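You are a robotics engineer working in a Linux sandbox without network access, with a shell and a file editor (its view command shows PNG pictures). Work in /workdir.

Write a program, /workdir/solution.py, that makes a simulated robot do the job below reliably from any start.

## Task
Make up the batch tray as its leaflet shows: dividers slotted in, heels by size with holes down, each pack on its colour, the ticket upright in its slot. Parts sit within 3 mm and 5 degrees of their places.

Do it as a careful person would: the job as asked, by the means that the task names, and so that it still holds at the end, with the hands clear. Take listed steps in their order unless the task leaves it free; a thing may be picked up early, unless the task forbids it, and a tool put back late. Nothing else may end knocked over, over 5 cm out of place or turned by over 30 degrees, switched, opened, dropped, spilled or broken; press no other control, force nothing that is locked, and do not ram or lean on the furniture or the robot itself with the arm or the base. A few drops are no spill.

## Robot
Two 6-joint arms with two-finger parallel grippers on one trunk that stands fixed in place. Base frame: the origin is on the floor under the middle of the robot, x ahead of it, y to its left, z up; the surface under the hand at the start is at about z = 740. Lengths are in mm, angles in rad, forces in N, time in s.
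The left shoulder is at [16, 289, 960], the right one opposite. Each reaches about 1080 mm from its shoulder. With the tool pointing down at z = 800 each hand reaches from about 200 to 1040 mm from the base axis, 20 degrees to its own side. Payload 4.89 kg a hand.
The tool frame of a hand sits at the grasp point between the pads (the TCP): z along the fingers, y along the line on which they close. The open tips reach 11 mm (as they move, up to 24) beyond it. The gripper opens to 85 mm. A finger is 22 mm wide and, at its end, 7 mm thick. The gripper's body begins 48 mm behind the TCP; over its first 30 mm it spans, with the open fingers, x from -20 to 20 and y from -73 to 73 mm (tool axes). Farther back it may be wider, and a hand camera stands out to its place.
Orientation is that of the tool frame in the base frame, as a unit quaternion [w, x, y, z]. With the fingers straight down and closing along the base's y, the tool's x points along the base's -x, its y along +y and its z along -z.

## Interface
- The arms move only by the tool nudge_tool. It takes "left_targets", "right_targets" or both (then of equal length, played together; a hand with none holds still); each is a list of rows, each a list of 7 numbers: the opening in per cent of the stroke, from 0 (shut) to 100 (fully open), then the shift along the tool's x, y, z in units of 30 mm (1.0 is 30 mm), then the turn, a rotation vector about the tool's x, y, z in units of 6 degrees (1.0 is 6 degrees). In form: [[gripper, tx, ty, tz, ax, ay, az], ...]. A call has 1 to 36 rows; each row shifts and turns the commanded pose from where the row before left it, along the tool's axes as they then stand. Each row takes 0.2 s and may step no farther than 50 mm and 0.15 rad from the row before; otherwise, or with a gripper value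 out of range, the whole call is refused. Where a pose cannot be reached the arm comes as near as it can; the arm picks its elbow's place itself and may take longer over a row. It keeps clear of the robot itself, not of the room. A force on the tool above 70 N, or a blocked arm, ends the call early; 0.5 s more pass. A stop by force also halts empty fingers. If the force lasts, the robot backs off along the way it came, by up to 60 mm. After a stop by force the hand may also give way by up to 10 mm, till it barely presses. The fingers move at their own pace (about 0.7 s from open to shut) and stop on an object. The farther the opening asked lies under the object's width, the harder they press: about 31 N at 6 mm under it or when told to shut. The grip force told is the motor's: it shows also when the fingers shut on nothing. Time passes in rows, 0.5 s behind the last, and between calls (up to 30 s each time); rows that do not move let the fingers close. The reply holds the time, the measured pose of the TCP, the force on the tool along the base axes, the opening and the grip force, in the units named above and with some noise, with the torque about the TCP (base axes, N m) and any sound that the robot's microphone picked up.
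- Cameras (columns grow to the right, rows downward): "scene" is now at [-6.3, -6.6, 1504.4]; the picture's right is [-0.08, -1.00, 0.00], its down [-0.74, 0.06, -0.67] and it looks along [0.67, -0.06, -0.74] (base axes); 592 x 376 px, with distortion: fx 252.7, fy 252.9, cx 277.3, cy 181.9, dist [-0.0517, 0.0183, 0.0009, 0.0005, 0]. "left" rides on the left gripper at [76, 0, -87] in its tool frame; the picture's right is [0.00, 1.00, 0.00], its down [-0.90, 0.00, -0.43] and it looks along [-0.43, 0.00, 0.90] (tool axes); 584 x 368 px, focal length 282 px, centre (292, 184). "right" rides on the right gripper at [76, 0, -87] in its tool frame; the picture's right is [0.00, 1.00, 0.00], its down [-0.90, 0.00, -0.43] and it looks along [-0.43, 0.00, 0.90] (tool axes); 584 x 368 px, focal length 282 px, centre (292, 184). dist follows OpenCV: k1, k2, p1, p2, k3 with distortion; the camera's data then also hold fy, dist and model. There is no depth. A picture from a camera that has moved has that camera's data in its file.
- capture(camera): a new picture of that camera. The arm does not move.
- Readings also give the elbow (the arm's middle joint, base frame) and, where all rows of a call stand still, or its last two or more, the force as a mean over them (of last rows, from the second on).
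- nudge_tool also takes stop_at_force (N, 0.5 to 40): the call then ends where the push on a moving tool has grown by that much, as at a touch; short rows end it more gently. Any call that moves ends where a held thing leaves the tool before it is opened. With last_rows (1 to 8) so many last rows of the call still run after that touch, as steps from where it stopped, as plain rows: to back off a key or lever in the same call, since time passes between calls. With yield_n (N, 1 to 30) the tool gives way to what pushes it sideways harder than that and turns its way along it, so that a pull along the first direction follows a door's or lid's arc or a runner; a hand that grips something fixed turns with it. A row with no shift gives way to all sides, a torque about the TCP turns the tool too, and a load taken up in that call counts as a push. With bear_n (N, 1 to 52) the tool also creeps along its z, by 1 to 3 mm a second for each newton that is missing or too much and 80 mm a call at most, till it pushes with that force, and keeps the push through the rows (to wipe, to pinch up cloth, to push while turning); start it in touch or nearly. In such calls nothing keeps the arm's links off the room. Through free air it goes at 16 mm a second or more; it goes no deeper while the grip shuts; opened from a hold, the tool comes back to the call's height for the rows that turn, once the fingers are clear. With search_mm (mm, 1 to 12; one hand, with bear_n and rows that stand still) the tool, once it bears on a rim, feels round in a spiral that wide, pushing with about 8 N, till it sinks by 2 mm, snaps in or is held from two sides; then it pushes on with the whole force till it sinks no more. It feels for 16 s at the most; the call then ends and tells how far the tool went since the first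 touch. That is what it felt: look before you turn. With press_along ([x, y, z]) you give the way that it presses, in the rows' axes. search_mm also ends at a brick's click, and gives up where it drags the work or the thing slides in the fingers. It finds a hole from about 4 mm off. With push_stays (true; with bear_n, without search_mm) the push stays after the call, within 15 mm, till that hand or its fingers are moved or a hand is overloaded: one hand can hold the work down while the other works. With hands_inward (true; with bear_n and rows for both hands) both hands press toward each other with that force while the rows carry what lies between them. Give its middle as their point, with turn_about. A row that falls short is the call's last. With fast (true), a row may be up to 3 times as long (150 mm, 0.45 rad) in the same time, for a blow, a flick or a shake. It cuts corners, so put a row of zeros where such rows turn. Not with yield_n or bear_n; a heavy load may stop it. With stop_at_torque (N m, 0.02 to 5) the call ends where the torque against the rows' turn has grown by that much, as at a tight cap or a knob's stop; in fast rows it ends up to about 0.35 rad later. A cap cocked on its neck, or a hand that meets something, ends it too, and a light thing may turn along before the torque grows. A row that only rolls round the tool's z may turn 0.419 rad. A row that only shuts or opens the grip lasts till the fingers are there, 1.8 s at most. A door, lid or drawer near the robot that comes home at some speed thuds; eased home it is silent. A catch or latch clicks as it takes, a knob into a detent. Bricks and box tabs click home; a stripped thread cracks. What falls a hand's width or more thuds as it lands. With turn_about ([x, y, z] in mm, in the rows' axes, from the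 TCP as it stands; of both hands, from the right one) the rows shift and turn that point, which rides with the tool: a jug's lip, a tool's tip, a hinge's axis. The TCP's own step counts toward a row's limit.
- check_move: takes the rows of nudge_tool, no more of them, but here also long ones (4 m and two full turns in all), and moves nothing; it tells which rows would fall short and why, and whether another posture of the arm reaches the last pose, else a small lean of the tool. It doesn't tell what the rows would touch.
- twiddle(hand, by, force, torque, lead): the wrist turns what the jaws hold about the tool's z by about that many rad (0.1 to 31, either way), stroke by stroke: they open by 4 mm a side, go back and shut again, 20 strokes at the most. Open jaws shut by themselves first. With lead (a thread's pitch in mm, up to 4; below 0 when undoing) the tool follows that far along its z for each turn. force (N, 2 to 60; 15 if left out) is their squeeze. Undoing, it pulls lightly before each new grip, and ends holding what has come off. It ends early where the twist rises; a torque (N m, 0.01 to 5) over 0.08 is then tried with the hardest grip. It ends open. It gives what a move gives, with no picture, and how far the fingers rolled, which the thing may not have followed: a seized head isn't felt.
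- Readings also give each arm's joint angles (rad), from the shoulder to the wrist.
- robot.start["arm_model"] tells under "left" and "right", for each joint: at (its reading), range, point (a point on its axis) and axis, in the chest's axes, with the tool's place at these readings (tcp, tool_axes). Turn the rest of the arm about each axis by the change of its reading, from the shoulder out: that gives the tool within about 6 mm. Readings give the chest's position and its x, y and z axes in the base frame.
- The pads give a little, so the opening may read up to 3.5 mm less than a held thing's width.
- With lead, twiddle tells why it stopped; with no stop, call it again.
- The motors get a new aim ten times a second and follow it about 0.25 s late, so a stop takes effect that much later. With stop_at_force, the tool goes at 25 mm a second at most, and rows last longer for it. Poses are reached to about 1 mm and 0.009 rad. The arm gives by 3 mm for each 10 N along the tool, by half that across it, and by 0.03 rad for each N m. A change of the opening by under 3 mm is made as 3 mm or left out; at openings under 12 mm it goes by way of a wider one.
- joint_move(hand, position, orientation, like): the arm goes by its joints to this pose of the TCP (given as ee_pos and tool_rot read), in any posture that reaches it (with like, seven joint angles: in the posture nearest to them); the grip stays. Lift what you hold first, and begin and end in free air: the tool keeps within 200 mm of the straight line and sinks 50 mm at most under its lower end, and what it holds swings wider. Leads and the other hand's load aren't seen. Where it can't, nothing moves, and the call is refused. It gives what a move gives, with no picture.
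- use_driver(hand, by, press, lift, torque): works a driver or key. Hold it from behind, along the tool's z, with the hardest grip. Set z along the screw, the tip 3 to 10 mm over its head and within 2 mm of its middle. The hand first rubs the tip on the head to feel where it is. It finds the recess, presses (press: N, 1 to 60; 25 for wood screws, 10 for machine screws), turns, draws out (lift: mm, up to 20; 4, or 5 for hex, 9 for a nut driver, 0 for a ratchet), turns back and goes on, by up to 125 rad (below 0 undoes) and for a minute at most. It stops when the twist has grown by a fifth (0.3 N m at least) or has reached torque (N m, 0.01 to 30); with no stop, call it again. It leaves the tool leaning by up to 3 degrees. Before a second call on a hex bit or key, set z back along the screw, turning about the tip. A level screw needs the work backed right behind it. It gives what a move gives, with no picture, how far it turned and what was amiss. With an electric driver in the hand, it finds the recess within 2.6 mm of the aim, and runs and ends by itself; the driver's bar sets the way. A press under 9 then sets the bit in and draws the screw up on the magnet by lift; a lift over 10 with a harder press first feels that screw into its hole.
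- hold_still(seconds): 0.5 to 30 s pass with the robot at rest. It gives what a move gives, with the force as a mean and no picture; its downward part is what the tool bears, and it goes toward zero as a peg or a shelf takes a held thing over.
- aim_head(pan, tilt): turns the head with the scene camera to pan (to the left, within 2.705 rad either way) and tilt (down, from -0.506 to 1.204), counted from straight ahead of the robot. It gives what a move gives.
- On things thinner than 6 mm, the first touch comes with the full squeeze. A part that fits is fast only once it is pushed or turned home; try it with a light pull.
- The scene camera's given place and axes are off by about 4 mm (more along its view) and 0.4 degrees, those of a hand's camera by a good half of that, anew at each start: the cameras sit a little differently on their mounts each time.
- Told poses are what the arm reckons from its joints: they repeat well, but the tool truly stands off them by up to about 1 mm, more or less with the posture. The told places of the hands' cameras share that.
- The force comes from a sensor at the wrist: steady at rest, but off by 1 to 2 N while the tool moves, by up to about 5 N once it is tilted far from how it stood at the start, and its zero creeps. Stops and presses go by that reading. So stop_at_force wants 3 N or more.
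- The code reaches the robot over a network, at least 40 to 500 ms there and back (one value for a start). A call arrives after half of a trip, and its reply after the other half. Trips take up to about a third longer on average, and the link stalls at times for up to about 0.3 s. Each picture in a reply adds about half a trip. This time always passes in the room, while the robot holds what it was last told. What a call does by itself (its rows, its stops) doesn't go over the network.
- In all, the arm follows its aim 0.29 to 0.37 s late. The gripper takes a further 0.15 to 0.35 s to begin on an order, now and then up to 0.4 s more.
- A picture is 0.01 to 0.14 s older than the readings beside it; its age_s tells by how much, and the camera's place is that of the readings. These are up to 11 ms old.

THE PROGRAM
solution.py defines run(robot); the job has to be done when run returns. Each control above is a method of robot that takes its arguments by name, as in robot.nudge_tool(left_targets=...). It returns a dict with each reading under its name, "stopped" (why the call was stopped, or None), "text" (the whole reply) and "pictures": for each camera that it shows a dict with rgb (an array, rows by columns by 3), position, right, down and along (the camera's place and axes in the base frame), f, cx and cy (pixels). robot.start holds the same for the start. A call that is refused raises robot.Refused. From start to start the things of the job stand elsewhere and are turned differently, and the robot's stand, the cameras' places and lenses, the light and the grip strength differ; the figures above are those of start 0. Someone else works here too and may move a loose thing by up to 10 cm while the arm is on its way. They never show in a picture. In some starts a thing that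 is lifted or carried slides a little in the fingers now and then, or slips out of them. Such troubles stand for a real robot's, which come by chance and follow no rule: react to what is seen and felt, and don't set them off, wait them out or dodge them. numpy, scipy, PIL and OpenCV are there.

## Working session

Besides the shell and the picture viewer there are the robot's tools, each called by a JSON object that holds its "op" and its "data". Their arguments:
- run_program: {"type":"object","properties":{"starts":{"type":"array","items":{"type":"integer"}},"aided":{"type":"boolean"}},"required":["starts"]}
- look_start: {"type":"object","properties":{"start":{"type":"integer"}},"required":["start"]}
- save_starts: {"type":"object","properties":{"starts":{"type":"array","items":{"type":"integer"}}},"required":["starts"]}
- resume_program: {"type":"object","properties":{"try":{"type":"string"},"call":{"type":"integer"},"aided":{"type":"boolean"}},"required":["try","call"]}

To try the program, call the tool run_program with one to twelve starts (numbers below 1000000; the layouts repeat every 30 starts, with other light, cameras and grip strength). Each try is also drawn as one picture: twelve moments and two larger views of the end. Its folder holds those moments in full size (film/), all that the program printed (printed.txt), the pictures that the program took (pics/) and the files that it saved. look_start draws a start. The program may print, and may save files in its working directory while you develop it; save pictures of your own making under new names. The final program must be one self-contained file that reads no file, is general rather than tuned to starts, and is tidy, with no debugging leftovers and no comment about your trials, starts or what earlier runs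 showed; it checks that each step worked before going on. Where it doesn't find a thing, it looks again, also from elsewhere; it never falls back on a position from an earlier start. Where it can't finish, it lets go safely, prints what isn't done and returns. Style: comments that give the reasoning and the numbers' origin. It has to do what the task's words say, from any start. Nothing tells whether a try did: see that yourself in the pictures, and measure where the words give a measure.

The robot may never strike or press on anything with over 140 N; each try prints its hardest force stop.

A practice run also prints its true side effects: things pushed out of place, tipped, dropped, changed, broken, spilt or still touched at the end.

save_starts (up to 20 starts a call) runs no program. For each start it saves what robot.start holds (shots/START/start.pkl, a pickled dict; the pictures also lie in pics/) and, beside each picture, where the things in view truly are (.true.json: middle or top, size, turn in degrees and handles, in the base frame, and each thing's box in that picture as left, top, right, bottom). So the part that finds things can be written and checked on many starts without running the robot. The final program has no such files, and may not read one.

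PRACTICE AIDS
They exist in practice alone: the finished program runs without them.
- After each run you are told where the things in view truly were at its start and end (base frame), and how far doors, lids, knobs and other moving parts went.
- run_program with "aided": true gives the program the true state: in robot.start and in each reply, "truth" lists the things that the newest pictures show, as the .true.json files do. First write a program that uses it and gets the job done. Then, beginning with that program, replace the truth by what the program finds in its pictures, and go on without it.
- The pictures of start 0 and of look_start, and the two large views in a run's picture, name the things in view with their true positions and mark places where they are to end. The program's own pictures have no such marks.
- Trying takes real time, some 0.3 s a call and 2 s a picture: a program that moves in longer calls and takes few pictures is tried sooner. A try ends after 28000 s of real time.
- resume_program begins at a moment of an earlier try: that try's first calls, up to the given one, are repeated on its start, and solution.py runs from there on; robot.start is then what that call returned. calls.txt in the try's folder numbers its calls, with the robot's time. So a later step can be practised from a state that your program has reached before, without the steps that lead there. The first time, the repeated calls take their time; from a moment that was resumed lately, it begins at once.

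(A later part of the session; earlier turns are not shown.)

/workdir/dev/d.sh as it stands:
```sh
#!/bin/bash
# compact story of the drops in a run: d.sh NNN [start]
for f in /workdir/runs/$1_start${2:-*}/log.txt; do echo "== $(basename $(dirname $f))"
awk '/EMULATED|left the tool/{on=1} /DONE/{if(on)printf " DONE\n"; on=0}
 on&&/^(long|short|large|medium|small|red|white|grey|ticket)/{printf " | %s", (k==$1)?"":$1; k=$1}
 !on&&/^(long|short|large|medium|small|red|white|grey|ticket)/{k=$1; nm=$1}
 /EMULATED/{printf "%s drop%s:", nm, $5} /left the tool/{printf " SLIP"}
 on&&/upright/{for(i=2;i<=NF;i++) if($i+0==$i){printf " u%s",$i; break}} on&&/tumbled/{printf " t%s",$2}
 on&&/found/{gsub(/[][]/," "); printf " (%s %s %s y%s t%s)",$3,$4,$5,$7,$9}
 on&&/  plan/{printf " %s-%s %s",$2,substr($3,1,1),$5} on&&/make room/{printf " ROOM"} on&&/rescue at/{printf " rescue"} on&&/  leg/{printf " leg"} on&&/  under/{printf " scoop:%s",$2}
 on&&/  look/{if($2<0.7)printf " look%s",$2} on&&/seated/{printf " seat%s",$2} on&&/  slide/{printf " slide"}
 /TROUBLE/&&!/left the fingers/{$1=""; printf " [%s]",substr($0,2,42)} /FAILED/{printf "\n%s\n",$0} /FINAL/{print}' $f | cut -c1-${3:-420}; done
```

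{"op": "run_program", "data": {"starts": [145,146,147,148,149,150], "aided": true}}

```text
start 145: the program ran to its end; ended at 986 s after 436 calls; force stops 0; side effects: none; picture: runs/040_start145/film.png
truly, at the start (base frame, mm): wooden batch tray middle [737.0, -94.0, 754.0], turned -85.0 degrees; small bare heel middle [612.0, -527.0, 748.0], turned 122.0 degrees; small bare heel middle [984.0, 236.0, 748.0], turned -15.0 degrees; banded pack of grey covers middle [634.0, -359.0, 751.0], turned -103.0 degrees; medium bare heel middle [633.0, 286.0, 749.0], turned 100.0 degrees; medium bare heel middle [735.0, -529.0, 749.0], turned -49.0 degrees; banded pack of white covers middle [899.0, -384.0, 751.0], turned -169.0 degrees; large bare heel middle [836.0, -552.0, 751.0], turned 43.0 degrees; large bare heel middle [756.0, 315.0, 751.0], turned -80.0 degrees; banded pack of red covers middle [752.0, -401.0, 751.0], turned -109.0 degrees; long divider middle [775.0, 204.0, 757.0], turned 1.0 degrees; short divider middle [776.0, 144.0, 757.0], turned 1.0 degrees; long divider middle [775.0, 174.0, 757.0], turned 1.0 degrees; short divider middle [776.0, 114.0, 757.0], turned 1.0 degrees; yellow batch ticket middle [921.0, -83.0, 775.0], turned -96.0 degrees; divider rack middle [776.0, 159.0, 747.0], turned -89.0 degrees
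truly, at the end (base frame, mm): wooden batch tray middle [735.0, -91.0, 754.0], turned -85.0 degrees; small bare heel middle [647.0, -61.0, 754.0], turned -85.0 degrees; small bare heel middle [640.0, 21.0, 754.0], turned -85.0 degrees; banded pack of grey covers middle [657.0, -181.0, 757.0], turned -85.0 degrees; medium bare heel middle [718.0, 27.0, 756.0], turned -86.0 degrees; medium bare heel middle [725.0, -56.0, 756.0], turned -85.0 degrees; banded pack of white covers middle [734.0, -174.0, 757.0], turned -85.0 degrees; large bare heel middle [796.0, 33.0, 757.0], turned -85.0 degrees; large bare heel middle [803.0, -48.0, 757.0], turned -85.0 degrees; banded pack of red covers middle [813.0, -166.0, 757.0], turned -86.0 degrees; long divider middle [766.0, -89.0, 757.0], turned -85.0 degrees; short divider middle [721.0, -14.0, 757.0], turned 5.0 degrees; long divider middle [689.0, -95.0, 757.0], turned -85.0 degrees; short divider middle [728.0, -96.0, 757.0], turned 5.0 degrees; yellow batch ticket middle [921.0, -83.0, 775.0], turned -96.0 degrees
Trying again, as the part has left the fingers.
Trying again, as the part has left the fingers.
Trying again, as the part has left the fingers.
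Trying again, as there is no room for the fingers at the medium heel.
Trying again, as there is no room for the fingers at the medium heel.
Trying again, as the part has left the fingers.
Trying again, as the fingers did not get hold of the medium heel.
Trying again, as the part has left the fingers.
Trying again, as the part has left the fingers.
Trying again, as the part has left the fingers.
Trying again, as the part has left the fingers.
Trying again, as the part has left the fingers.
The tray is made up, and every part was seen in its place.

start 146: the program ran to its end; ended at 1052 s after 324 calls; force stops 0; side effects: none; picture: runs/040_start146/film.png
truly, at the start (base frame, mm): wooden batch tray middle [689.0, 106.0, 754.0], turned 91.0 degrees; small bare heel middle [559.0, -377.0, 748.0], turned -145.0 degrees; small bare heel middle [865.0, 482.0, 748.0], turned 157.0 degrees; banded pack of grey covers middle [582.0, -247.0, 751.0], turned -109.0 degrees; medium bare heel middle [570.0, 346.0, 749.0], turned 41.0 degrees; medium bare heel middle [741.0, -337.0, 749.0], turned 174.0 degrees; banded pack of white covers middle [897.0, -176.0, 751.0], turned -106.0 degrees; large bare heel middle [828.0, -331.0, 751.0], turned -112.0 degrees; large bare heel middle [694.0, 517.0, 751.0], turned 92.0 degrees; banded pack of red covers middle [726.0, -167.0, 751.0], turned -88.0 degrees; long divider middle [780.0, 415.0, 757.0], turned 6.0 degrees; short divider middle [786.0, 356.0, 757.0], turned 6.0 degrees; long divider middle [783.0, 385.0, 757.0], turned 6.0 degrees; short divider middle [789.0, 326.0, 757.0], turned 6.0 degrees; yellow batch ticket middle [894.0, 218.0, 775.0], turned -81.0 degrees; divider rack middle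 [785.0, 371.0, 747.0], turned -84.0 degrees
truly, at the end (base frame, mm): wooden batch tray middle [689.0, 106.0, 754.0], turned 91.0 degrees; small bare heel middle [559.0, -377.0, 748.0], turned -145.0 degrees; small bare heel middle [865.0, 482.0, 748.0], turned 157.0 degrees; banded pack of grey covers middle [582.0, -247.0, 751.0], turned -109.0 degrees; medium bare heel middle [570.0, 346.0, 749.0], turned 41.0 degrees; medium bare heel middle [695.0, -81.0, 766.0], turned 123.0 degrees; banded pack of white covers middle [897.0, -176.0, 751.0], turned -106.0 degrees; large bare heel middle [619.0, -15.0, 757.0], turned 92.0 degrees; large bare heel middle [619.0, 67.0, 757.0], turned 90.0 degrees; banded pack of red covers middle [726.0, -167.0, 751.0], turned -88.0 degrees; long divider middle [656.0, 106.0, 757.0], turned 91.0 degrees; short divider middle [697.0, 29.0, 757.0], turned 1.0 degrees; long divider middle [735.0, 107.0, 757.0], turned 91.0 degrees; short divider middle [695.0, 110.0, 757.0], turned 1.0 degrees; yellow batch ticket middle [894.0, 218.0, 775.0], turned -81.0 degrees; star nut middle [563.0, -600.0, 749.0], turned -90.0 degrees
Trying again, as the part has left the fingers.
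Trying again, as the part has left the fingers.
Trying again, as the part has left the fingers.
Trying again, as the medium heel is not where it should be.
Trying again, as the medium heel is not where it should be.
Stopped, as the medium heel was not found. Not done: medium heel, medium heel, small heel, small heel, red pack, white pack, grey pack.

start 147: the program ran to its end; ended at 947 s after 387 calls; force stops 0; side effects: none; picture: runs/040_start147/film.png
truly, at the start (base frame, mm): wooden batch tray middle [655.0, -13.0, 754.0], turned -92.0 degrees; small bare heel middle [521.0, -457.0, 748.0], turned 5.0 degrees; small bare heel middle [862.0, 388.0, 748.0], turned -31.0 degrees; banded pack of grey covers middle [498.0, -303.0, 751.0], turned -31.0 degrees; medium bare heel middle [628.0, 470.0, 749.0], turned -85.0 degrees; medium bare heel middle [659.0, -472.0, 749.0], turned 170.0 degrees; banded pack of white covers middle [788.0, -269.0, 751.0], turned 142.0 degrees; large bare heel middle [905.0, -344.0, 751.0], turned -91.0 degrees; large bare heel middle [654.0, 383.0, 751.0], turned 19.0 degrees; banded pack of red covers middle [657.0, -332.0, 751.0], turned -75.0 degrees; long divider middle [654.0, 310.0, 757.0], turned -2.0 degrees; short divider middle [652.0, 250.0, 757.0], turned -2.0 degrees; long divider middle [653.0, 280.0, 757.0], turned -2.0 degrees; short divider middle [651.0, 220.0, 757.0], turned -2.0 degrees; yellow batch ticket middle [860.0, -16.0, 775.0], turned -100.0 degrees; divider rack middle [652.0, 265.0, 747.0], turned -92.0 degrees
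truly, at the end (base frame, mm): wooden batch tray middle [655.0, -13.0, 754.0], turned -92.0 degrees; small bare heel middle [571.0, 27.0, 754.0], turned -91.0 degrees; small bare heel middle [573.0, 109.0, 754.0], turned -92.0 degrees; banded pack of grey covers middle [566.0, -92.0, 757.0], turned -92.0 degrees; medium bare heel middle [651.0, 106.0, 756.0], turned -91.0 degrees; medium bare heel middle [650.0, 24.0, 756.0], turned -91.0 degrees; banded pack of white covers middle [645.0, -95.0, 757.0], turned -92.0 degrees; large bare heel middle [726.0, 22.0, 757.0], turned -95.0 degrees; large bare heel middle [730.0, 104.0, 757.0], turned -92.0 degrees; banded pack of red covers middle [723.0, -97.0, 757.0], turned -93.0 degrees; long divider middle [687.0, -14.0, 757.0], turned -92.0 degrees; short divider middle [650.0, 65.0, 757.0], turned -2.0 degrees; long divider middle [609.0, -11.0, 757.0], turned -92.0 degrees; short divider middle [648.0, -16.0, 757.0], turned -2.0 degrees; yellow batch ticket middle [860.0, -16.0, 775.0], turned -100.0 degrees; address label middle [703.0, 535.0, 815.0], turned -90.0 degrees
Trying again, as the part has left the fingers.
Trying again, as the part has left the fingers.
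Trying again, as the part has left the fingers.
Trying again, as the part has left the fingers.
Trying again, as the part has left the fingers.
Trying again, as the part has left the fingers.
Trying again, as the part has left the fingers.
Trying again, as the white pack is not where it should be.
Trying again, as the part has left the fingers.
Trying again, as the part has left the fingers.
The tray is made up, and every part was seen in its place.

start 148: the program ran to its end; ended at 1041 s after 454 calls; force stops 0; side effects: none; picture: runs/040_start148/film.png
truly, at the start (base frame, mm): wooden batch tray middle [726.0, -103.0, 754.0], turned -92.0 degrees; small bare heel middle [612.0, -478.0, 748.0], turned -90.0 degrees; small bare heel middle [972.0, 285.0, 748.0], turned 9.0 degrees; banded pack of grey covers middle [617.0, -359.0, 751.0], turned -92.0 degrees; medium bare heel middle [702.0, 260.0, 749.0], turned -8.0 degrees; medium bare heel middle [725.0, -548.0, 749.0], turned -17.0 degrees; banded pack of white covers middle [1014.0, -340.0, 751.0], turned 135.0 degrees; large bare heel middle [834.0, -521.0, 751.0], turned -89.0 degrees; large bare heel middle [694.0, 342.0, 751.0], turned -20.0 degrees; banded pack of red covers middle [805.0, -385.0, 751.0], turned -40.0 degrees; long divider middle [796.0, 192.0, 757.0], turned 3.0 degrees; short divider middle [799.0, 133.0, 757.0], turned 3.0 degrees; long divider middle [798.0, 162.0, 757.0], turned 3.0 degrees; short divider middle [801.0, 103.0, 757.0], turned 3.0 degrees; yellow batch ticket middle [920.0, 37.0, 775.0], turned -106.0 degrees; divider rack middle [799.0, 147.0, 747.0], turned -87.0 degrees
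truly, at the end (base frame, mm): wooden batch tray middle [725.0, -100.0, 754.0], turned -92.0 degrees; small bare heel middle [641.0, -61.0, 754.0], turned -92.0 degrees; small bare heel middle [645.0, 22.0, 754.0], turned -92.0 degrees; banded pack of grey covers middle [635.0, -179.0, 757.0], turned -92.0 degrees; medium bare heel middle [723.0, 19.0, 756.0], turned -92.0 degrees; medium bare heel middle [719.0, -64.0, 756.0], turned -92.0 degrees; banded pack of white covers middle [715.0, -181.0, 757.0], turned -92.0 degrees; large bare heel middle [798.0, -65.0, 757.0], turned -92.0 degrees; large bare heel middle [801.0, 17.0, 757.0], turned -95.0 degrees; banded pack of red covers middle [792.0, -184.0, 757.0], turned -92.0 degrees; long divider middle [757.0, -101.0, 757.0], turned -92.0 degrees; short divider middle [721.0, -22.0, 757.0], turned -2.0 degrees; long divider middle [679.0, -99.0, 757.0], turned -92.0 degrees; short divider middle [718.0, -104.0, 757.0], turned -2.0 degrees; yellow batch ticket middle [920.0, 37.0, 775.0], turned -106.0 degrees
The long divider did not go in and is put aside.
Trying again, as the fingers did not get hold of the large heel.
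Trying again, as the part has left the fingers.
Trying again, as the part has left the fingers.
Trying again, as the part has left the fingers.
Trying again, as the part has left the fingers.
Trying again, as the part has left the fingers.
Trying again, as the part has left the fingers.
Trying again, as the part has left the fingers.
Trying again, as there is no room for the fingers at the red pack.
The white pack did not go in and is put aside.
Trying again, as the part has left the fingers.
The tray is made up, and every part was seen in its place.

start 149: the program ran to its end; ended at 1001 s after 441 calls; force stops 0; side effects: none; picture: runs/040_start149/film.png
truly, at the start (base frame, mm): wooden batch tray middle [657.0, 52.0, 754.0], turned -92.0 degrees; small bare heel middle [549.0, -416.0, 748.0], turned -179.0 degrees; small bare heel middle [787.0, 417.0, 748.0], turned -170.0 degrees; banded pack of grey covers middle [545.0, -256.0, 751.0], turned 141.0 degrees; medium bare heel middle [594.0, 477.0, 749.0], turned 25.0 degrees; medium bare heel middle [855.0, -386.0, 749.0], turned 146.0 degrees; banded pack of white covers middle [864.0, -244.0, 751.0], turned -84.0 degrees; large bare heel middle [760.0, -278.0, 751.0], turned -78.0 degrees; large bare heel middle [703.0, 462.0, 751.0], turned 88.0 degrees; banded pack of red covers middle [661.0, -259.0, 751.0], turned -81.0 degrees; long divider middle [639.0, 358.0, 757.0], turned 1.0 degrees; short divider middle [640.0, 298.0, 757.0], turned 1.0 degrees; long divider middle [639.0, 328.0, 757.0], turned 1.0 degrees; short divider middle [640.0, 268.0, 757.0], turned 1.0 degrees; yellow batch ticket middle [860.0, 89.0, 775.0], turned -106.0 degrees; divider rack middle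 [640.0, 313.0, 747.0], turned -89.0 degrees
truly, at the end (base frame, mm): wooden batch tray middle [658.0, 55.0, 754.0], turned -91.0 degrees; small bare heel middle [574.0, 93.0, 754.0], turned -91.0 degrees; small bare heel middle [576.0, 175.0, 754.0], turned -92.0 degrees; banded pack of grey covers middle [570.0, -24.0, 757.0], turned -91.0 degrees; medium bare heel middle [654.0, 172.0, 756.0], turned -94.0 degrees; medium bare heel middle [652.0, 91.0, 756.0], turned -89.0 degrees; banded pack of white covers middle [648.0, -28.0, 757.0], turned -92.0 degrees; large bare heel middle [733.0, 172.0, 757.0], turned -91.0 degrees; large bare heel middle [729.0, 90.0, 757.0], turned -91.0 degrees; banded pack of red covers middle [726.0, -28.0, 757.0], turned -92.0 degrees; long divider middle [690.0, 54.0, 757.0], turned -91.0 degrees; short divider middle [652.0, 132.0, 757.0], turned -2.0 degrees; long divider middle [611.0, 56.0, 757.0], turned -91.0 degrees; short divider middle [650.0, 51.0, 757.0], turned -1.0 degrees; yellow batch ticket middle [860.0, 89.0, 775.0], turned -106.0 degrees; star nut middle [513.0, -650.0, 749.0], turned -90.0 degrees
Trying again, as the part has left the fingers.
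Trying again, as the part has left the fingers.
Trying again, as the part has left the fingers.
Trying again, as the part has left the fingers.
Trying again, as the part has left the fingers.
Trying again, as the part has left the fingers.
Trying again, as the part has left the fingers.
Trying again, as the white pack is not where it should be.
Trying again, as the part has left the fingers.
Trying again, as the part has left the fingers.
The tray is made up, and every part was seen in its place.

start 150: the program ran to its end; ended at 1236 s after 477 calls; force stops 0; side effects: none; picture: runs/040_start150/film.png
truly, at the start (base frame, mm): wooden batch tray middle [651.0, -49.0, 754.0], turned -91.0 degrees; small bare heel middle [510.0, -474.0, 748.0], turned -98.0 degrees; small bare heel middle [734.0, 363.0, 748.0], turned 123.0 degrees; banded pack of grey covers middle [558.0, -315.0, 751.0], turned -101.0 degrees; medium bare heel middle [517.0, 378.0, 749.0], turned 51.0 degrees; medium bare heel middle [597.0, -457.0, 749.0], turned 116.0 degrees; banded pack of white covers middle [850.0, -297.0, 751.0], turned -16.0 degrees; large bare heel middle [702.0, -458.0, 751.0], turned 8.0 degrees; large bare heel middle [601.0, 346.0, 751.0], turned 88.0 degrees; banded pack of red covers middle [707.0, -313.0, 751.0], turned -106.0 degrees; long divider middle [690.0, 260.0, 757.0], turned -12.0 degrees; short divider middle [678.0, 201.0, 757.0], turned -12.0 degrees; long divider middle [684.0, 230.0, 757.0], turned -12.0 degrees; short divider middle [671.0, 172.0, 757.0], turned -12.0 degrees; yellow batch ticket middle [825.0, 22.0, 775.0], turned -95.0 degrees; feed plate middle [610.0, -610.0, 761.0], turned 0.0 degrees
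truly, at the end (base frame, mm): wooden batch tray middle [650.0, -47.0, 754.0], turned -91.0 degrees; small bare heel middle [565.0, -9.0, 754.0], turned -90.0 degrees; small bare heel middle [566.0, 74.0, 754.0], turned -91.0 degrees; banded pack of grey covers middle [564.0, -129.0, 757.0], turned -91.0 degrees; medium bare heel middle [644.0, 72.0, 756.0], turned -89.0 degrees; medium bare heel middle [644.0, -10.0, 756.0], turned -91.0 degrees; banded pack of white covers middle [643.0, -129.0, 757.0], turned -91.0 degrees; large bare heel middle [721.0, -11.0, 757.0], turned -91.0 degrees; large bare heel middle [724.0, 72.0, 757.0], turned -90.0 degrees; banded pack of red covers middle [721.0, -129.0, 757.0], turned -90.0 degrees; long divider middle [682.0, -47.0, 757.0], turned -91.0 degrees; short divider middle [644.0, 31.0, 757.0], turned -1.0 degrees; long divider middle [604.0, -47.0, 757.0], turned -91.0 degrees; short divider middle [643.0, -51.0, 757.0], turned 179.0 degrees; yellow batch ticket middle [825.0, 22.0, 775.0], turned -95.0 degrees; address label middle [703.0, 485.0, 815.0], turned -90.0 degrees
Trying again, as the part has left the fingers.
Trying again, as there is no way to take the short divider.
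Trying again, as the fingers did not get hold of the short divider.
The short divider did not go in and is put aside.
Trying again, as the part has left the fingers.
Trying again, as the part has left the fingers.
Trying again, as the part has left the fingers.
Trying again, as the part has left the fingers.
Trying again, as the part has left the fingers.
Trying again, as the part has left the fingers.
Trying again, as the part has left the fingers.
Trying again, as the part has left the fingers.
Trying again, as the part has left the fingers.
Trying again, as the part has left the fingers.
Trying again, as the part has left the fingers.
The tray is made up, and every part was seen in its place.
```

```bash
cd /workdir && dev/d.sh 040
```

```text
== 040_start145
large drop9: u0.37 t0.88 (-0.9 0.2 0.2 y0.0 t25) |  Plan-r 9.7 |  slide DONE
large drop6: u0.5 t0.57 u0.77 t0.99 u0.61 t0.99 (0.3 -0.1 -0.1 y-0.0 t6) |  Plan-l 10.3 DONE
medium drop12: u0.3 t0.9 (0.6 -0.2 0.3 y0.4 t171) |  Plan-l 38.6 [there is no room for the fingers at the me] |  Plan-l 39.5 [there is no room for the fingers at the me] |  Plan-l 42.0 u0.31 t0.92 (0.3 -0.4 -0. y0.3 t171) |  Plan-l 25.7 u0.98 (0.1 0. 0.5 y-0.0 t0) |  Plan-l 10.1 DONE
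medium drop6: u1.0 (0.1 -0.5 0.5 y-0.2 t0) |  Plan-r 32.4 [the fingers did not get hold of the medium] u1.0 (0.2 0.2 0.5 y0.3 t0) |  Plan-r 10.8 |  slide DONE
small drop12: u0.33 t0.94 (0. -0.3 -0. y0.3 t0) |  Plan-l 5.1 DONE
small drop3: u0.99 (-0.6 -0. 0. y-0.3 t0) |  Plan-r 4.7 DONE
red drop7: u0.3 t0.93 (-0.2 -0. -0.7 y-0.1 t16) |  Plan-r 6.1 DONE
white drop12: u0.37 t0.94 (0.1 -0.4 0.2 y-0.1 t0) |  Plan-r 6.0 DONE
grey drop5: u0.3 t0.96 (-0.2 -0.4 -0.2 y0.0 t15) |  Plan-r 5.1 DONE
FINAL [] [0.4 0.5 0.1 0.2 0.3 0.5 0.8 0.9 0.9 0.5 1.7 0.8 0.3]
== 040_start146
large drop11: u0.99 (-0.7 -0.4 0. y0.1 t0) |  Plan-r 9.3 DONE
large drop14: u0.39 t0.98 (-0.4 0.3 0.4 y0.1 t24) |  Plan-l 19.8 |  slide DONE
medium drop12: u0.33 t0.6 u0.41 t0.56 u0.3 t0.54 u0.11 t0.53 u0.36 t0.58 u0.37 t0.96 u0.31 t0.8 (-114.2 -73.4 -8.1 y-127.3 t37) |  Plan-r 24.5 look0.19 [the medium heel is not where it should be] u0.32 t0.57 u0.38 t0.53 u0.33 t0.62 u0.34 t0.53 u0.28 t0.7 (68.5 217.5 -18.6 y-76.4 t37) |  Plan-l 17.4 look0.13 [the medium heel is not where it should be] u0.26 t0.64 u0.37 t0.53 u0.24 t0.55 u0.38 t0.54 u0.27 t0.55 u0.4 t0
FAILED the medium heel was not found
== 040_start147
large drop8: u0.5 t0.99 (1. 0.3 0. y0.3 t0) |  Plan-l 9.7 DONE
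large drop4: u0.99 (0.3 -0.2 0. y0.2 t0) |  Plan-r 14.4 |  slide DONE
medium drop4: u0.97 (0.4 1.2 0.5 y-0.1 t0) |  Plan-l 9.9 DONE
medium drop4: u0.97 (-0.2 0.9 0.5 y0.4 t0) |  Plan-r 21.4 |  slide DONE
small drop1: u0.99 (0.4 0.1 0. y0.2 t0) |  Plan-l 5.0 DONE
small drop9: u0.95 (0.5 -0.4 0. y-0.3 t0) |  Plan-r 28.4 |  Plan-r 4.0 DONE
red drop7: u0.23 t0.91 (-0.4 0. -0.8 y0.2 t12) |  Plan-r 5.6 DONE
 [the white pack is not where it should be]white drop6: u0.9 (-0.3 -0.3 0.2 y-0.2 t0) |  Plan-r 4.8 DONE
grey drop7: u0.2 t0.96 (-0.2 0.4 0.1 y0.3 t0) |  Plan-r 4.7 DONE
FINAL [] [0.5 0.3 0.3 0.3 0.7 1.2 0.7 0.8 0.4 0.5 0.6 0.7 1.2]
== 040_start148
 [the fingers did not get hold of the large ]large drop8: u0.74 t0.99 (-0.1 0.4 1.3 y0.2 t6) |  Plan-l 10.0 DONE
large drop6: u0.45 t0.95 (-0.1 0.2 -0.2 y-0.3 t28) |  Plan-r 14.6 |  slide DONE
medium drop5: u0.99 (-0.2 0.6 0.5 y0.5 t0) |  Plan-l 21.6 |  slide DONE
medium drop9: u0.99 (-0.1 -0.4 0.5 y-0.1 t0) |  Plan-r 10.8 DONE
small drop3: u0.99 (0.3 -0.1 0. y0.3 t0) |  Plan-l 5.5 DONE
small drop3: u0.3 t0.98 (0. -0.1 0.7 y0.3 t0) |  Plan-r 4.9 DONE
red drop7: u0.39 t0.9 (0.3 0.8 -1.1 y0.1 t12) |  Plan-r 6.1 |  [there is no room for the fingers at the re] |  slide DONE
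white drop7: u0.95 (0.1 -0.4 0.2 y-0.3 t0) |  Plan-r 8.6 |  slide DONE
grey drop5: u0.38 t0.94 (0.1 -0.2 0.5 y-0.7 t15) |  Plan-r 4.9 DONE
FINAL [] [0.  0.3 0.  0.3 0.4 0.3 0.1 1.6 0.6 1.5 0.4 0.2 1.5]
== 040_start149
large drop4: u0.97 (-0.6 -0.7 0. y0.4 t0) |  Plan-r 10.1 DONE
large drop10: u0.76 t0.99 (-0.3 -0.2 2. y0.2 t5) |  Plan-l 9.1 |  slide DONE
medium drop8: u0.47 t0.62 u0.95 u0.83 t0.99 (-0.1 0.1 1.6 y-0.1 t7) |  Plan-l 10.4 DONE
medium drop3: u0.99 (-0.3 0. 0.5 y0.3 t0) |  Plan-r 10.0 DONE
small drop12: u0.24 t0.97 (0.2 -0.1 1.3 y-0.7 t0) |  Plan-l 4.7 DONE
small drop11: u0.97 (-0.3 -0.6 0. y0.5 t0) |  ROOM slide |  ROOM slide |  Plan-r 20.8 DONE
red drop6: u0.27 t0.97 (-0.2 -0.5 -0.6 y-0.1 t0) |  Plan-r 5.6 |  slide |  slide DONE
 [the white pack is not where it should be]white drop7: u0.34 t0.98 (-0. 0.2 -0.5 y-0.2 t0) |  Plan-r 5.4 DONE
grey drop11: u0.38 t0.96 (-0.2 0.7 -0.9 y0.2 t30) |  Plan-r 3.9 |  slide DONE
FINAL [] [0.1 0.4 0.2 0.2 0.7 0.5 1.6 0.8 0.6 0.8 1.4 0.6 1.8]
== 040_start150
 SLIP u0.27 t0.92 (0.2 -1.4 0.1 y-179.8 t6) |  [there is no way to take the short divider] |  Plan-l 4.3 [the fingers did not get hold of the short ] u0.98 (0.1 -0.2 0. y0.1 t0) |  Plan-r 5.8 seat5.0 seat4.8 u0.98 (-0.1 0.1 0. y-179.9 t0) |  Plan-r 5.8 seat1.7 DONE
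large drop5: u0.47 t0.99 (0.4 -0.3 1.2 y-0.2 t19) |  Plan-l 9.1 DONE
large drop3: u0.26 t0.91 (0.7 -0.1 -0.1 y-0.6 t36) |  Plan-r 10.1 SLIP u0.25 t0.9 (0.5 0.4 0.5 y0.2 t33) |  Plan-r 9.9 |  slide DONE
medium drop5: u0.99 (-0.1 0. 0.5 y-0.6 t0) |  Plan-l 9.6 DONE
medium drop5: u0.98 (-0.1 -0.1 0.5 y-0.2 t0) |  Plan-r 9.1 |  slide DONE
small drop9: u0.99 (0.7 -0.5 0. y-0.3 t0) |  Plan-l 4.6 DONE
small drop11: u0.89 (-0.6 -0.6 0. y0.3 t0) |  ROOM slide |  Plan-r 25.7 SLIP u0.97 (-0.1 -0.4 0. y-0.2 t0) |  Plan-r 3.8 DONE
red drop1: u0.91 (-0.1 0.3 0.3 y-0.1 t0) |  Plan-r 5.3 DONE
white drop10: u0.41 t0.98 (0.5 -0.2 -0.5 y-0.3 t21) |  Plan-r 5.2 DONE
grey drop5: u0.37 t0.92 (-0.6 -0.7 -0.6 y0.1 t13) |  Plan-r 4.6 DONE
FINAL [] [0.1 0.2 0.2 0.1 1.1 0.8 1.  0.5 0.7 0.3 0.9 0.8 1. ]
```

```bash
cd /workdir && ls && wc -l src/*.py && cat build.sh && ls runs 2>/dev/null | tail -8
```

```text
__pycache__
build.sh
dev
heel_print.pickle
montage.py
old
pics
runs
shapes.pickle
shots
show.py
solution.py
src
start0
t24.py
t25.py
t26.py
t27.py
t28.py
t29.py
t30.py
t31.py
t32.py
t33.py
t34.py
t35.py
t36.py
truth.py
v
    79 src/1_head.py
   306 src/2_shapes.py
   325 src/3_vision.py
   181 src/4_arms.py
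   267 src/5_scene.py
   477 src/6_plan.py
   643 src/7_job.py
  2278 total
#!/bin/bash
# dev build by default; "final" strips the development lines
cd /workdir
if [ "$1" = final ]; then cat src/[1-9]*.py | grep -v '#DEV$' > solution.py; else cat src/[1-9]*.py dev/log.py > solution.py; fi
python3 -m py_compile solution.py && wc -l solution.py
038_start146
039_start144
040_start145
040_start146
040_start147
040_start148
040_start149
040_start150
```

```bash
cd /workdir && cat src/1_head.py src/2_shapes.py
```

```text
"""Make up the batch tray: dividers, heels, packs and ticket, in the leaflet's order.

Every thing is found by fitting a model of its edges to pictures of the hand cameras. Each part
is looked at right before it is taken, measured again in the fingers right before it is put in,
and checked once more where it lies. Lengths are in mm, angles in rad, forces in N; a pose is a
4 x 4 matrix in the base frame.
"""
import collections
import contextlib
import copy
import functools
import itertools

import cv2
import numpy as np
from scipy import ndimage, stats
from scipy.spatial import ConvexHull
from scipy.spatial.transform import Rotation

DEG = np.pi / 180
HANDS = ("left", "right")
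SIDE = {"left": 1, "right": -1}
OTHER = {"left": "right", "right": "left"}


# ------------------------------------------------------------------------------------ poses

def frame(position=(0, 0, 0), turn=(0, 0, 0)):
    pose = np.eye(4)
    pose[:3, :3] = cv2.Rodrigues(np.array(turn, float))[0]
    pose[:3, 3] = position
    return pose


def flat(x, y, z, yaw=0.0):
    return frame((x, y, z), (0, 0, yaw))


def pitched(angle):
    return frame(turn=(0, angle, 0))


def raised(pose, height):
    return frame((0, 0, height)) @ pose


def inverse(pose):
    return np.linalg.inv(pose)


def apply(pose, points):
    return np.asarray(points, float) @ pose[:3, :3].T + pose[:3, 3]


def offset(a, b):
    """Shift and rotation vector that lead from pose a to pose b, in a's axes."""
    step = inverse(a) @ b
    return np.r_[step[:3, 3], Rotation.from_matrix(step[:3, :3]).as_rotvec()]


def distance(a, b):
    return np.linalg.norm(a[:2, 3] - b[:2, 3])


def yaw_of(pose):
    return np.arctan2(pose[1, 0], pose[0, 0])


def is_level(pose):
    return pose[2, 2] > np.cos(0.5 * DEG)


def wrap(angle):
    return (angle + np.pi) % (2 * np.pi) - np.pi


def corners(xs, ys, zs):
    return np.array(list(itertools.product(xs, ys, zs)), float)


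# ----------------------------------------------------------------------------------- shapes
# All sizes were measured on close pictures of the parts. The tray's frame lies on the bench under
# the middle of its inside: x along its length toward the packs, y toward the ticket's slot.
# A part's frame lies in the middle of its underside and is parallel to the tray's once it is in.

BENCH = 740.0                   # height of the bench top
FLOOR, RIM = 6.0, 28.0          # the tray's floor and the top of its walls, over the bench
INSIDE = (160.0, 117.0)         # half length and half width between the walls
WALL = 8.0
ROWS = {"large": 78.0, "medium": 0.0, "small": -78.0, "red": 78.0, "white": 0.0, "grey": -78.0}
HEEL_COLUMNS = (-119.0, -37.0)
PACK_COLUMN = 82.0
LONG_SLOTS, SHORT_SLOTS = (39.0, -39.0), (-78.0, 4.0)   # the long dividers are notched at SHORT_SLOTS
TICKET_SLOT = (82.0, 132.0)

DIVIDER_LENGTH = {"long": 318.8, "short": 232.8}
DIVIDER_THICKNESS, DIVIDER_HEIGHT = 4.0, 22.0
NOTCH = [(-4.3, 0), (-2.4, 3.5), (-2.4, 11), (2.4, 11), (2.4, 3.5), (4.3, 0)]      # along the edge, depth
TICKET_SIZE = (66.0, 2.0, 55.0)
TICKET_IN_STAND, TICKET_IN_SLOT = 8.0, 12.0     # heights of its lower edge over the bench
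RACK = (("short", -45.0), ("short", -15.0), ("long", 15.0), ("long", 45.0))     # across the rack
HEEL_SIZE = {"large": (60.0, 51.0, 17.2), "medium": (53.0, 45.0, 14.9), "small": (46.0, 39.0, 12.3)}
HEEL_SLOPE = 0.158              # the top rises toward the round back; the third size is its middle
HEEL_WIDEST = 0.103             # so many lengths behind the middle
HEEL_TAPER = 0.92               # the size of the underside, which has the holes, against that of the top
PACK_HEIGHT = 21.5
# The top cover is 0.85 mm larger all round than the printed patch, and lies a little askew on its stack.
TOP_COVER = {"red": (1.0, 0.2, 0.35 * DEG), "white": (-0.3, -1.0, 0.55 * DEG), "grey": (1.1, 0.6, -1.5 * DEG)}

# Right halves of the coloured patches, from the hollow side to the bulging side.
PACK_HALF = {
    "red": [(0, -12.1), (8, -12.5), (19.4, -14.2), (51.3, -22.6), (57, -23.5), (59.2, -22.8),
            (63, -19.1), (68.3, -15.5), (70.5, -12), (71.5, -7.5), (70.3, -3.9), (66.7, -0.9),
            (55, 6.7), (38.5, 15.4), (30.5, 18.6), (20.5, 21.7), (8, 23.7), (0, 24.2)],
    "white": [(0, -12.2), (6, -12.3), (15.4, -13.7), (27.8, -16.7), (49, -23), (53.3, -23.5),
              (54.8, -22.9), (58, -18.6), (64, -15.1), (66.3, -10.5), (67, -5), (62.9, -1.1), (55, 4.8),
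              (45.3, 10.8), (36.3, 15.5), (28.1, 18.9), (19.1, 21.9), (9.4, 23.7), (0, 24.1)],
    "grey": [(0, -12.2), (5.3, -12.3), (15.9, -14.1), (44.8, -22.8), (48.7, -23.1), (52.7, -18.6),
             (58.9, -15.3), (61.3, -11), (62.1, -5.5), (58.6, -1.6), (50.8, 4.6), (42.9, 10),
             (30.6, 16.8), (17.5, 21.4), (9.6, 23.1), (0, 23.7)],
}

# The letters printed in the heels' cells, clockwise, so that the bright floor is on the left.
LETTER = {
    "large": [(8.8, -11.2), (-7.8, -11.2), (-7.8, 11.3), (-3.5, 11.3), (-3.5, -7.5), (8.8, -7.5)],
    "medium": [(-9.7, -9.1), (-9.7, 9.5), (-4.5, 9.5), (-0.1, -4), (4.3, 9.5), (9.4, 9.5), (9.4, -9.1),
               (6.2, -9.1), (6.2, 4.8), (1.2, -9.1), (-1.2, -9.1), (-6.5, 4.8), (-6.5, -9.1)],
    "small": [(-6.3, -10.2), (-9, -7.8), (-9.7, -5.4), (-6, -4.8), (-3.3, -7.6), (0.9, -8.1),
              (3.9, -7.3), (5.2, -4.6), (2.9, -2.1), (-4.2, -0.3), (-7.5, 1.5), (-8.9, 4.7),
              (-8.2, 8.5), (-5.5, 10.7), (-1.9, 11.6), (3.7, 11.3), (6.4, 10.2), (8.3, 6.8),
              (4.9, 5.9), (2.6, 8.2), (-1.2, 8.7), (-3.8, 7.8), (-4.8, 5.4), (-2.9, 3.2), (4.4, 1.4),
              (7.7, -0.3), (9.4, -4.5), (8.6, -7.9), (6, -10.2), (2.9, -11.2), (-2.8, -11.2)],
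}

# What an edge looks like: brighter on its left, an outline that may step either way, or a thin
# dark line. ABSENT marks where a BRIGHT_LEFT edge must not go on: in a notch or past an end.
BRIGHT_LEFT, OUTLINE, LINE, ABSENT = range(4)


def heel_outline(size):
    """Anticlockwise: a flat front, nearly straight flanks and half an ellipse for the back."""
    length, width, _ = HEEL_SIZE[size]
    arc = np.linspace(-np.pi / 2, np.pi / 2, 25)
    back = np.c_[length * (HEEL_WIDEST + (0.5 - HEEL_WIDEST) * np.cos(arc)), width / 2 * np.sin(arc)]
    return np.r_[[(-length / 2, -0.465 * width)], back, [(-length / 2, 0.465 * width)]]


def pack_outline(colour):
    half = np.array(PACK_HALF[colour], float)
    return np.r_[half, half[-2:0:-1] * (-1, 1)]


def grown(outline, margin):
    side = np.roll(outline, -1, 0) - outline
    after = side[:, ::-1] * (1, -1) / np.linalg.norm(side, axis=1)[:, None]
    before = np.roll(after, 1, 0)
    return outline + margin * (before + after) / (1 + np.sum(before * after, 1))[:, None]


def rectangle(half_x, half_y):
    return np.array([(-half_x, -half_y), (half_x, -half_y), (half_x, half_y), (-half_x, half_y)])


def at_height(outline, z):
    outline = np.asarray(outline, float)
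    return np.c_[outline, np.broadcast_to(z, len(outline))]


def along(path, spacing):
    """Points at about that spacing along a path, and its direction at each."""
    steps = np.diff(path, axis=0)
    lengths = np.linalg.norm(steps, axis=1)
    starts = np.r_[0, np.cumsum(lengths)]
    count = max(1, round(starts[-1] / spacing))
    stations = (np.arange(count) + 0.5) * starts[-1] / count
    piece = np.searchsorted(starts, stations) - 1
    tangents = steps[piece] / lengths[piece, None]
    return path[piece] + tangents * (stations - starts[piece])[:, None], tangents


class Model:
    """Points along a thing's edges, and boxes of its own that can hide them, in its frame."""

    def __init__(self, through=(0, 0, 0), solid=None):
        self.through = np.array(through, float)     # from a plate's face to its back
        self.planes = None if solid is None else ConvexHull(solid).equations
        self.points, self.tangents = np.zeros((0, 3)), np.zeros((0, 3))
        self.kinds = np.zeros(0, int)
        self.boxes, self.relief = [], None

    def trace(self, path, kind, spacing=2.0, closed=True):
        path = np.array(path, float)
        points, tangents = along(np.r_[path, path[:1]] if closed else path, spacing)
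        self.points, self.tangents = np.r_[self.points, points], np.r_[self.tangents, tangents]
        self.kinds = np.r_[self.kinds, np.full(len(points), kind)]
        return self

    def join(self, other, pose):
        self.points = np.r_[self.points, apply(pose, other.points)]
        self.tangents = np.r_[self.tangents, other.tangents @ pose[:3, :3].T]
        self.kinds = np.r_[self.kinds, other.kinds]
        return self

    def block(self, points, margin):
        """Hide what lies behind the box round these points. Edges on its top stay in view."""
        self.boxes.append((points.min(0) - (margin, margin, -0.05), points.max(0) + (margin, margin, -0.05)))
        return self

    def among(self, relief):
        """The same model, but hidden where the things in that relief stand in front of it."""
        model = copy.copy(self)
        model.relief = relief
        return model

    def contour(self, pose, eye):
        """The points in the base frame.

        A plate's narrow side is as bright as its face once it is turned up by 15 degrees; its far edge then shows.
        """
        points, through = apply(pose, self.points), pose[:3, :3] @ self.through
        outward = np.cross(through, self.tangents @ pose[:3, :3].T)
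        bright = (outward[:, 2] > np.sin(15 * DEG) * np.linalg.norm(through)) & (np.sum(outward * (eye - points), 1) > 0)
        return points + bright[:, None] * through

    def facing(self, pose, eye):
        """On a solid, an edge shows where a face beside it is turned to the eye by 6 degrees or more."""
        if self.planes is None:
            return np.ones(len(self.points), bool)
        ray = apply(inverse(pose), eye) - self.points
        nearer = self.points + ray / np.linalg.norm(ray, axis=1)[:, None]
        return (nearer @ self.planes[:, :3].T + self.planes[:, 3]).max(1) > np.sin(6 * DEG)

    def in_sight(self, pose, eye):
        clear = self.facing(pose, eye)
        if self.relief:
            points = apply(pose, self.points)
            rays = points + (eye - points) / (eye - points)[:, 2:] * np.arange(1.0, RIM, 2)[:, None, None]
            clear &= self.relief.depths(rays).max(0) < 2
        ray = apply(inverse(pose), eye) - self.points + 1e-9
        for low, high in self.boxes:
            a, b = (low - self.points) / ray, (high - self.points) / ray
            enter, leave = np.minimum(a, b).max(1), np.maximum(a, b).min(1)
            # A box behind the point does not hide it, but the point is then no part of an outline.
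            clear &= (enter > leave) | ((leave < 0) & (self.kinds != OUTLINE))
        return clear


class Kind:
    """A kind of part: its footprint, its height and the edges that show when it is the right way up."""

    def __init__(self, name, family, outline, height, model, rest=0.0):
        self.name, self.family, self.outline, self.height, self.upright = name, family, outline, height, model
        self.rest = rest        # height of its underside over the bench before it is taken
        self.faces = {}         # of a plate, the edges that show when its side +y or -y is up
        self.all_round = None   # of a heel, the edges on all its sides, for when it has turned over
        self.half_length = outline[:, 0].max()
        ring = along(np.r_[outline, outline[:1]], 6.0)[0]
        self.body = np.concatenate([at_height(ring, z) for z in np.linspace(0, height, 4)])
        self.middle = frame((0, 0, height / 2))

    def model(self, pose):
        if self.all_round and pose[2, 2] < np.cos(58 * DEG):
            return self.all_round
        # From 25 degrees on, a plate's face shows more of itself than its thin top.
        return self.faces[np.sign(pose[2, 1])] if self.faces and abs(pose[2, 1]) > 0.42 else self.upright

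    def straightened(self, pose):
        """Upright, with its top where it was."""
        return flat(*apply(pose, (0, 0, self.height))[:2], pose[2, 3], yaw_of(pose))

    def __str__(self):
        return f"{self.name} {self.family}".strip()


def face_models(thickness, strokes):
    """Both faces of a plate from (path, kind, spacing); paths are in x and z, anticlockwise as seen from -y."""
    faces = {side: Model(through=(0, -side * thickness, 0)) for side in (1, -1)}
    for (side, face), (path, kind, spacing) in itertools.product(faces.items(), strokes):
        face.trace([(x, side * thickness / 2, z) for x, z in path][::-side], kind, spacing, closed=False)
    return faces


def trace_bar(model, pose, start, end, kind, spacing=3.0):
    """Both edges of a divider's bright top, from start to end along it."""
    for way in (1, -1):
        edge = [(x, -way * DIVIDER_THICKNESS / 2, DIVIDER_HEIGHT) for x in (start, end)[::way]]
        model.trace(apply(pose, edge), kind, spacing, closed=False)


def divider_kind(name):
    half, height = DIVIDER_LENGTH[name] / 2, DIVIDER_HEIGHT
    upper, lower = (SHORT_SLOTS, ()) if name == "long" else ((), LONG_SLOTS[::-1])
    mouths = [x + side * NOTCH[-1][0] for x in upper for side in (-1, 1)]
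    stops = [-half] + mouths + [half]
    top = Model()
    for start, end in zip(stops[::2], stops[1::2]):
        trace_bar(top, frame(), start, end, BRIGHT_LEFT)
    for start, end in zip(mouths[::2], mouths[1::2]):
        trace_bar(top, frame(), start + 1.5, end - 1.5, ABSENT, 1.0)
    for way in (1, -1):
        top.trace([(way * half, way * y, height) for y in (-1.2, 1.2)], BRIGHT_LEFT, 0.4, closed=False)
        trace_bar(top, frame(), way * (half + 22) - 18, way * (half + 22) + 18, ABSENT)
    kind = Kind(name, "divider", rectangle(half, DIVIDER_THICKNESS / 2), height, top, rest=6.0)
    profile = ([(-half, 0)] + [(x + dx, depth) for x in lower for dx, depth in NOTCH] + [(half, 0), (half, height)]
               + [(x - dx, height - depth) for x in upper[::-1] for dx, depth in NOTCH] + [(-half, height), (-half, 0)])
    # A wall or a strip of tape has two long edges too, so ends and notches get more points to the millimetre.
    strokes = [(edge, BRIGHT_LEFT, 4.0 if abs(edge[1][0] - edge[0][0]) > 10 else 1.8) for edge in zip(profile, profile[1:])]
    strokes += [([(x - 18 * way, z), (x + 18 * way, z)], ABSENT, 4.0)
                for x in (half + 22, -half - 22) for way, z in ((1, 0), (-1, height))]
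    kind.faces = face_models(DIVIDER_THICKNESS, strokes)
    return kind


def heel_kind(size):
    outline = heel_outline(size)
    top = at_height(outline, HEEL_SIZE[size][2] + HEEL_SLOPE * outline[:, 0])
    kind = Kind(size, "heel", outline, top[:, 2].max(), Model().trace(top, BRIGHT_LEFT))
    kind.body[:, 2] *= (HEEL_SIZE[size][2] + HEEL_SLOPE * kind.body[:, 0]) / kind.height
    underside = at_height(HEEL_TAPER * outline, 0)
    hollow = at_height(outline * (0.57, 0.485) - (0.064 * HEEL_SIZE[size][0], 0), 0)
    kind.all_round = Model(solid=np.r_[top, underside]).trace(top, OUTLINE).trace(underside, OUTLINE).trace(hollow, OUTLINE, 4)
    for corner in (0, -1):
        kind.all_round.trace([top[corner], underside[corner]], OUTLINE, closed=False)
    return kind


def pack_kind(colour):
    outline = grown(pack_outline(colour), 0.85)
    x, y, yaw = TOP_COVER[colour]
    top = apply(flat(x, y, 0, yaw), at_height(outline, PACK_HEIGHT))
    return Kind(colour, "pack", outline, PACK_HEIGHT, Model().trace(top, BRIGHT_LEFT))


def ticket_kind():
    length, thickness, height = TICKET_SIZE
    x, y = length / 2, thickness / 2
    standing, hidden = Model(), RIM - TICKET_IN_SLOT        # by its stand or its slot
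    for side in (1, -1):
        standing.trace([(-x, side * y, hidden), (-x, side * y, height), (x, side * y, height), (x, side * y, hidden)],
                       OUTLINE, closed=False)
        # All that shows of its ends from straight above.
        standing.trace([(side * x, -0.5, height), (side * x, 0.5, height)], OUTLINE, 0.2, closed=False)
    standing.block(corners((-x, x), (-y, y), (0, height)), -0.05)
    kind = Kind("", "ticket", rectangle(x, y), height, standing, rest=TICKET_IN_STAND)
    kind.faces = face_models(thickness, [([(-x, 0), (x, 0), (x, height), (-x, height), (-x, 0)], OUTLINE, 2.0)])
    return kind


DIVIDERS = {name: divider_kind(name) for name in DIVIDER_LENGTH}
HEELS = [heel_kind(size) for size in HEEL_SIZE]
PACKS = [pack_kind(colour) for colour in PACK_HALF]
TICKET = ticket_kind()
# The ticket when it has fallen on a face, with its top toward -y, and the ticket's own frame in that one.
CARD_OUTLINE = rectangle(TICKET_SIZE[0] / 2, TICKET_SIZE[2] / 2)
CARD = Kind("fallen", "ticket", CARD_OUTLINE, TICKET_SIZE[1], Model().trace(at_height(CARD_OUTLINE, TICKET_SIZE[1]), OUTLINE))
TICKET_ON_CARD = frame((0, TICKET_SIZE[2] / 2, TICKET_SIZE[1] / 2), (np.pi / 2, 0, 0))

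# The places in the tray's frame, in the leaflet's order. A plate that is the same at both ends may stand either way round.
PLACES = {
    DIVIDERS["long"]: [flat(0, y, FLOOR) for y in LONG_SLOTS],
    DIVIDERS["short"]: [flat(x, 0, FLOOR, way * np.pi / 2) for x in SHORT_SLOTS for way in (1, -1)],
    **{kind: [flat(x, ROWS[kind.name], FLOOR) for x in HEEL_COLUMNS] for kind in HEELS},
    **{kind: [flat(PACK_COLUMN, ROWS[kind.name], FLOOR)] for kind in PACKS},
    TICKET: [flat(*TICKET_SLOT, TICKET_IN_SLOT, yaw) for yaw in (0, np.pi)],
}


def tray_model(contents=()):
    """The prints on the tray's floor and the tops of its dividers; contents are (kind, pose in the tray)."""
    model, z = Model(), FLOOR + 0.3
    for size, x in itertools.product(HEEL_SIZE, HEEL_COLUMNS):
        model.trace(at_height(heel_outline(size) + (x, ROWS[size]), z), LINE, 4)
        model.trace(at_height(np.add(LETTER[size], (x, ROWS[size])), z), BRIGHT_LEFT, 3)
    for colour in PACK_HALF:
        model.trace(at_height(pack_outline(colour) + (PACK_COLUMN + 0.2, ROWS[colour]), z), OUTLINE, 4)
    x, y = INSIDE
    for way in (1, -1):
        model.block(corners((way * x, way * (x + WALL)), (-y, y), (FLOOR, RIM)), 1.5)
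        model.block(corners((-x, x), (way * y, way * (y + WALL)), (FLOOR, RIM)), 1.5)
    for kind, pose in contents:
        model.block(apply(pose, kind.body), 1.5)
        if kind.family == "divider" and is_level(pose):
            half = kind.half_length - 8        # short of the ribs
            trace_bar(model, pose, -half, half, BRIGHT_LEFT, 6.0)
    return model
```

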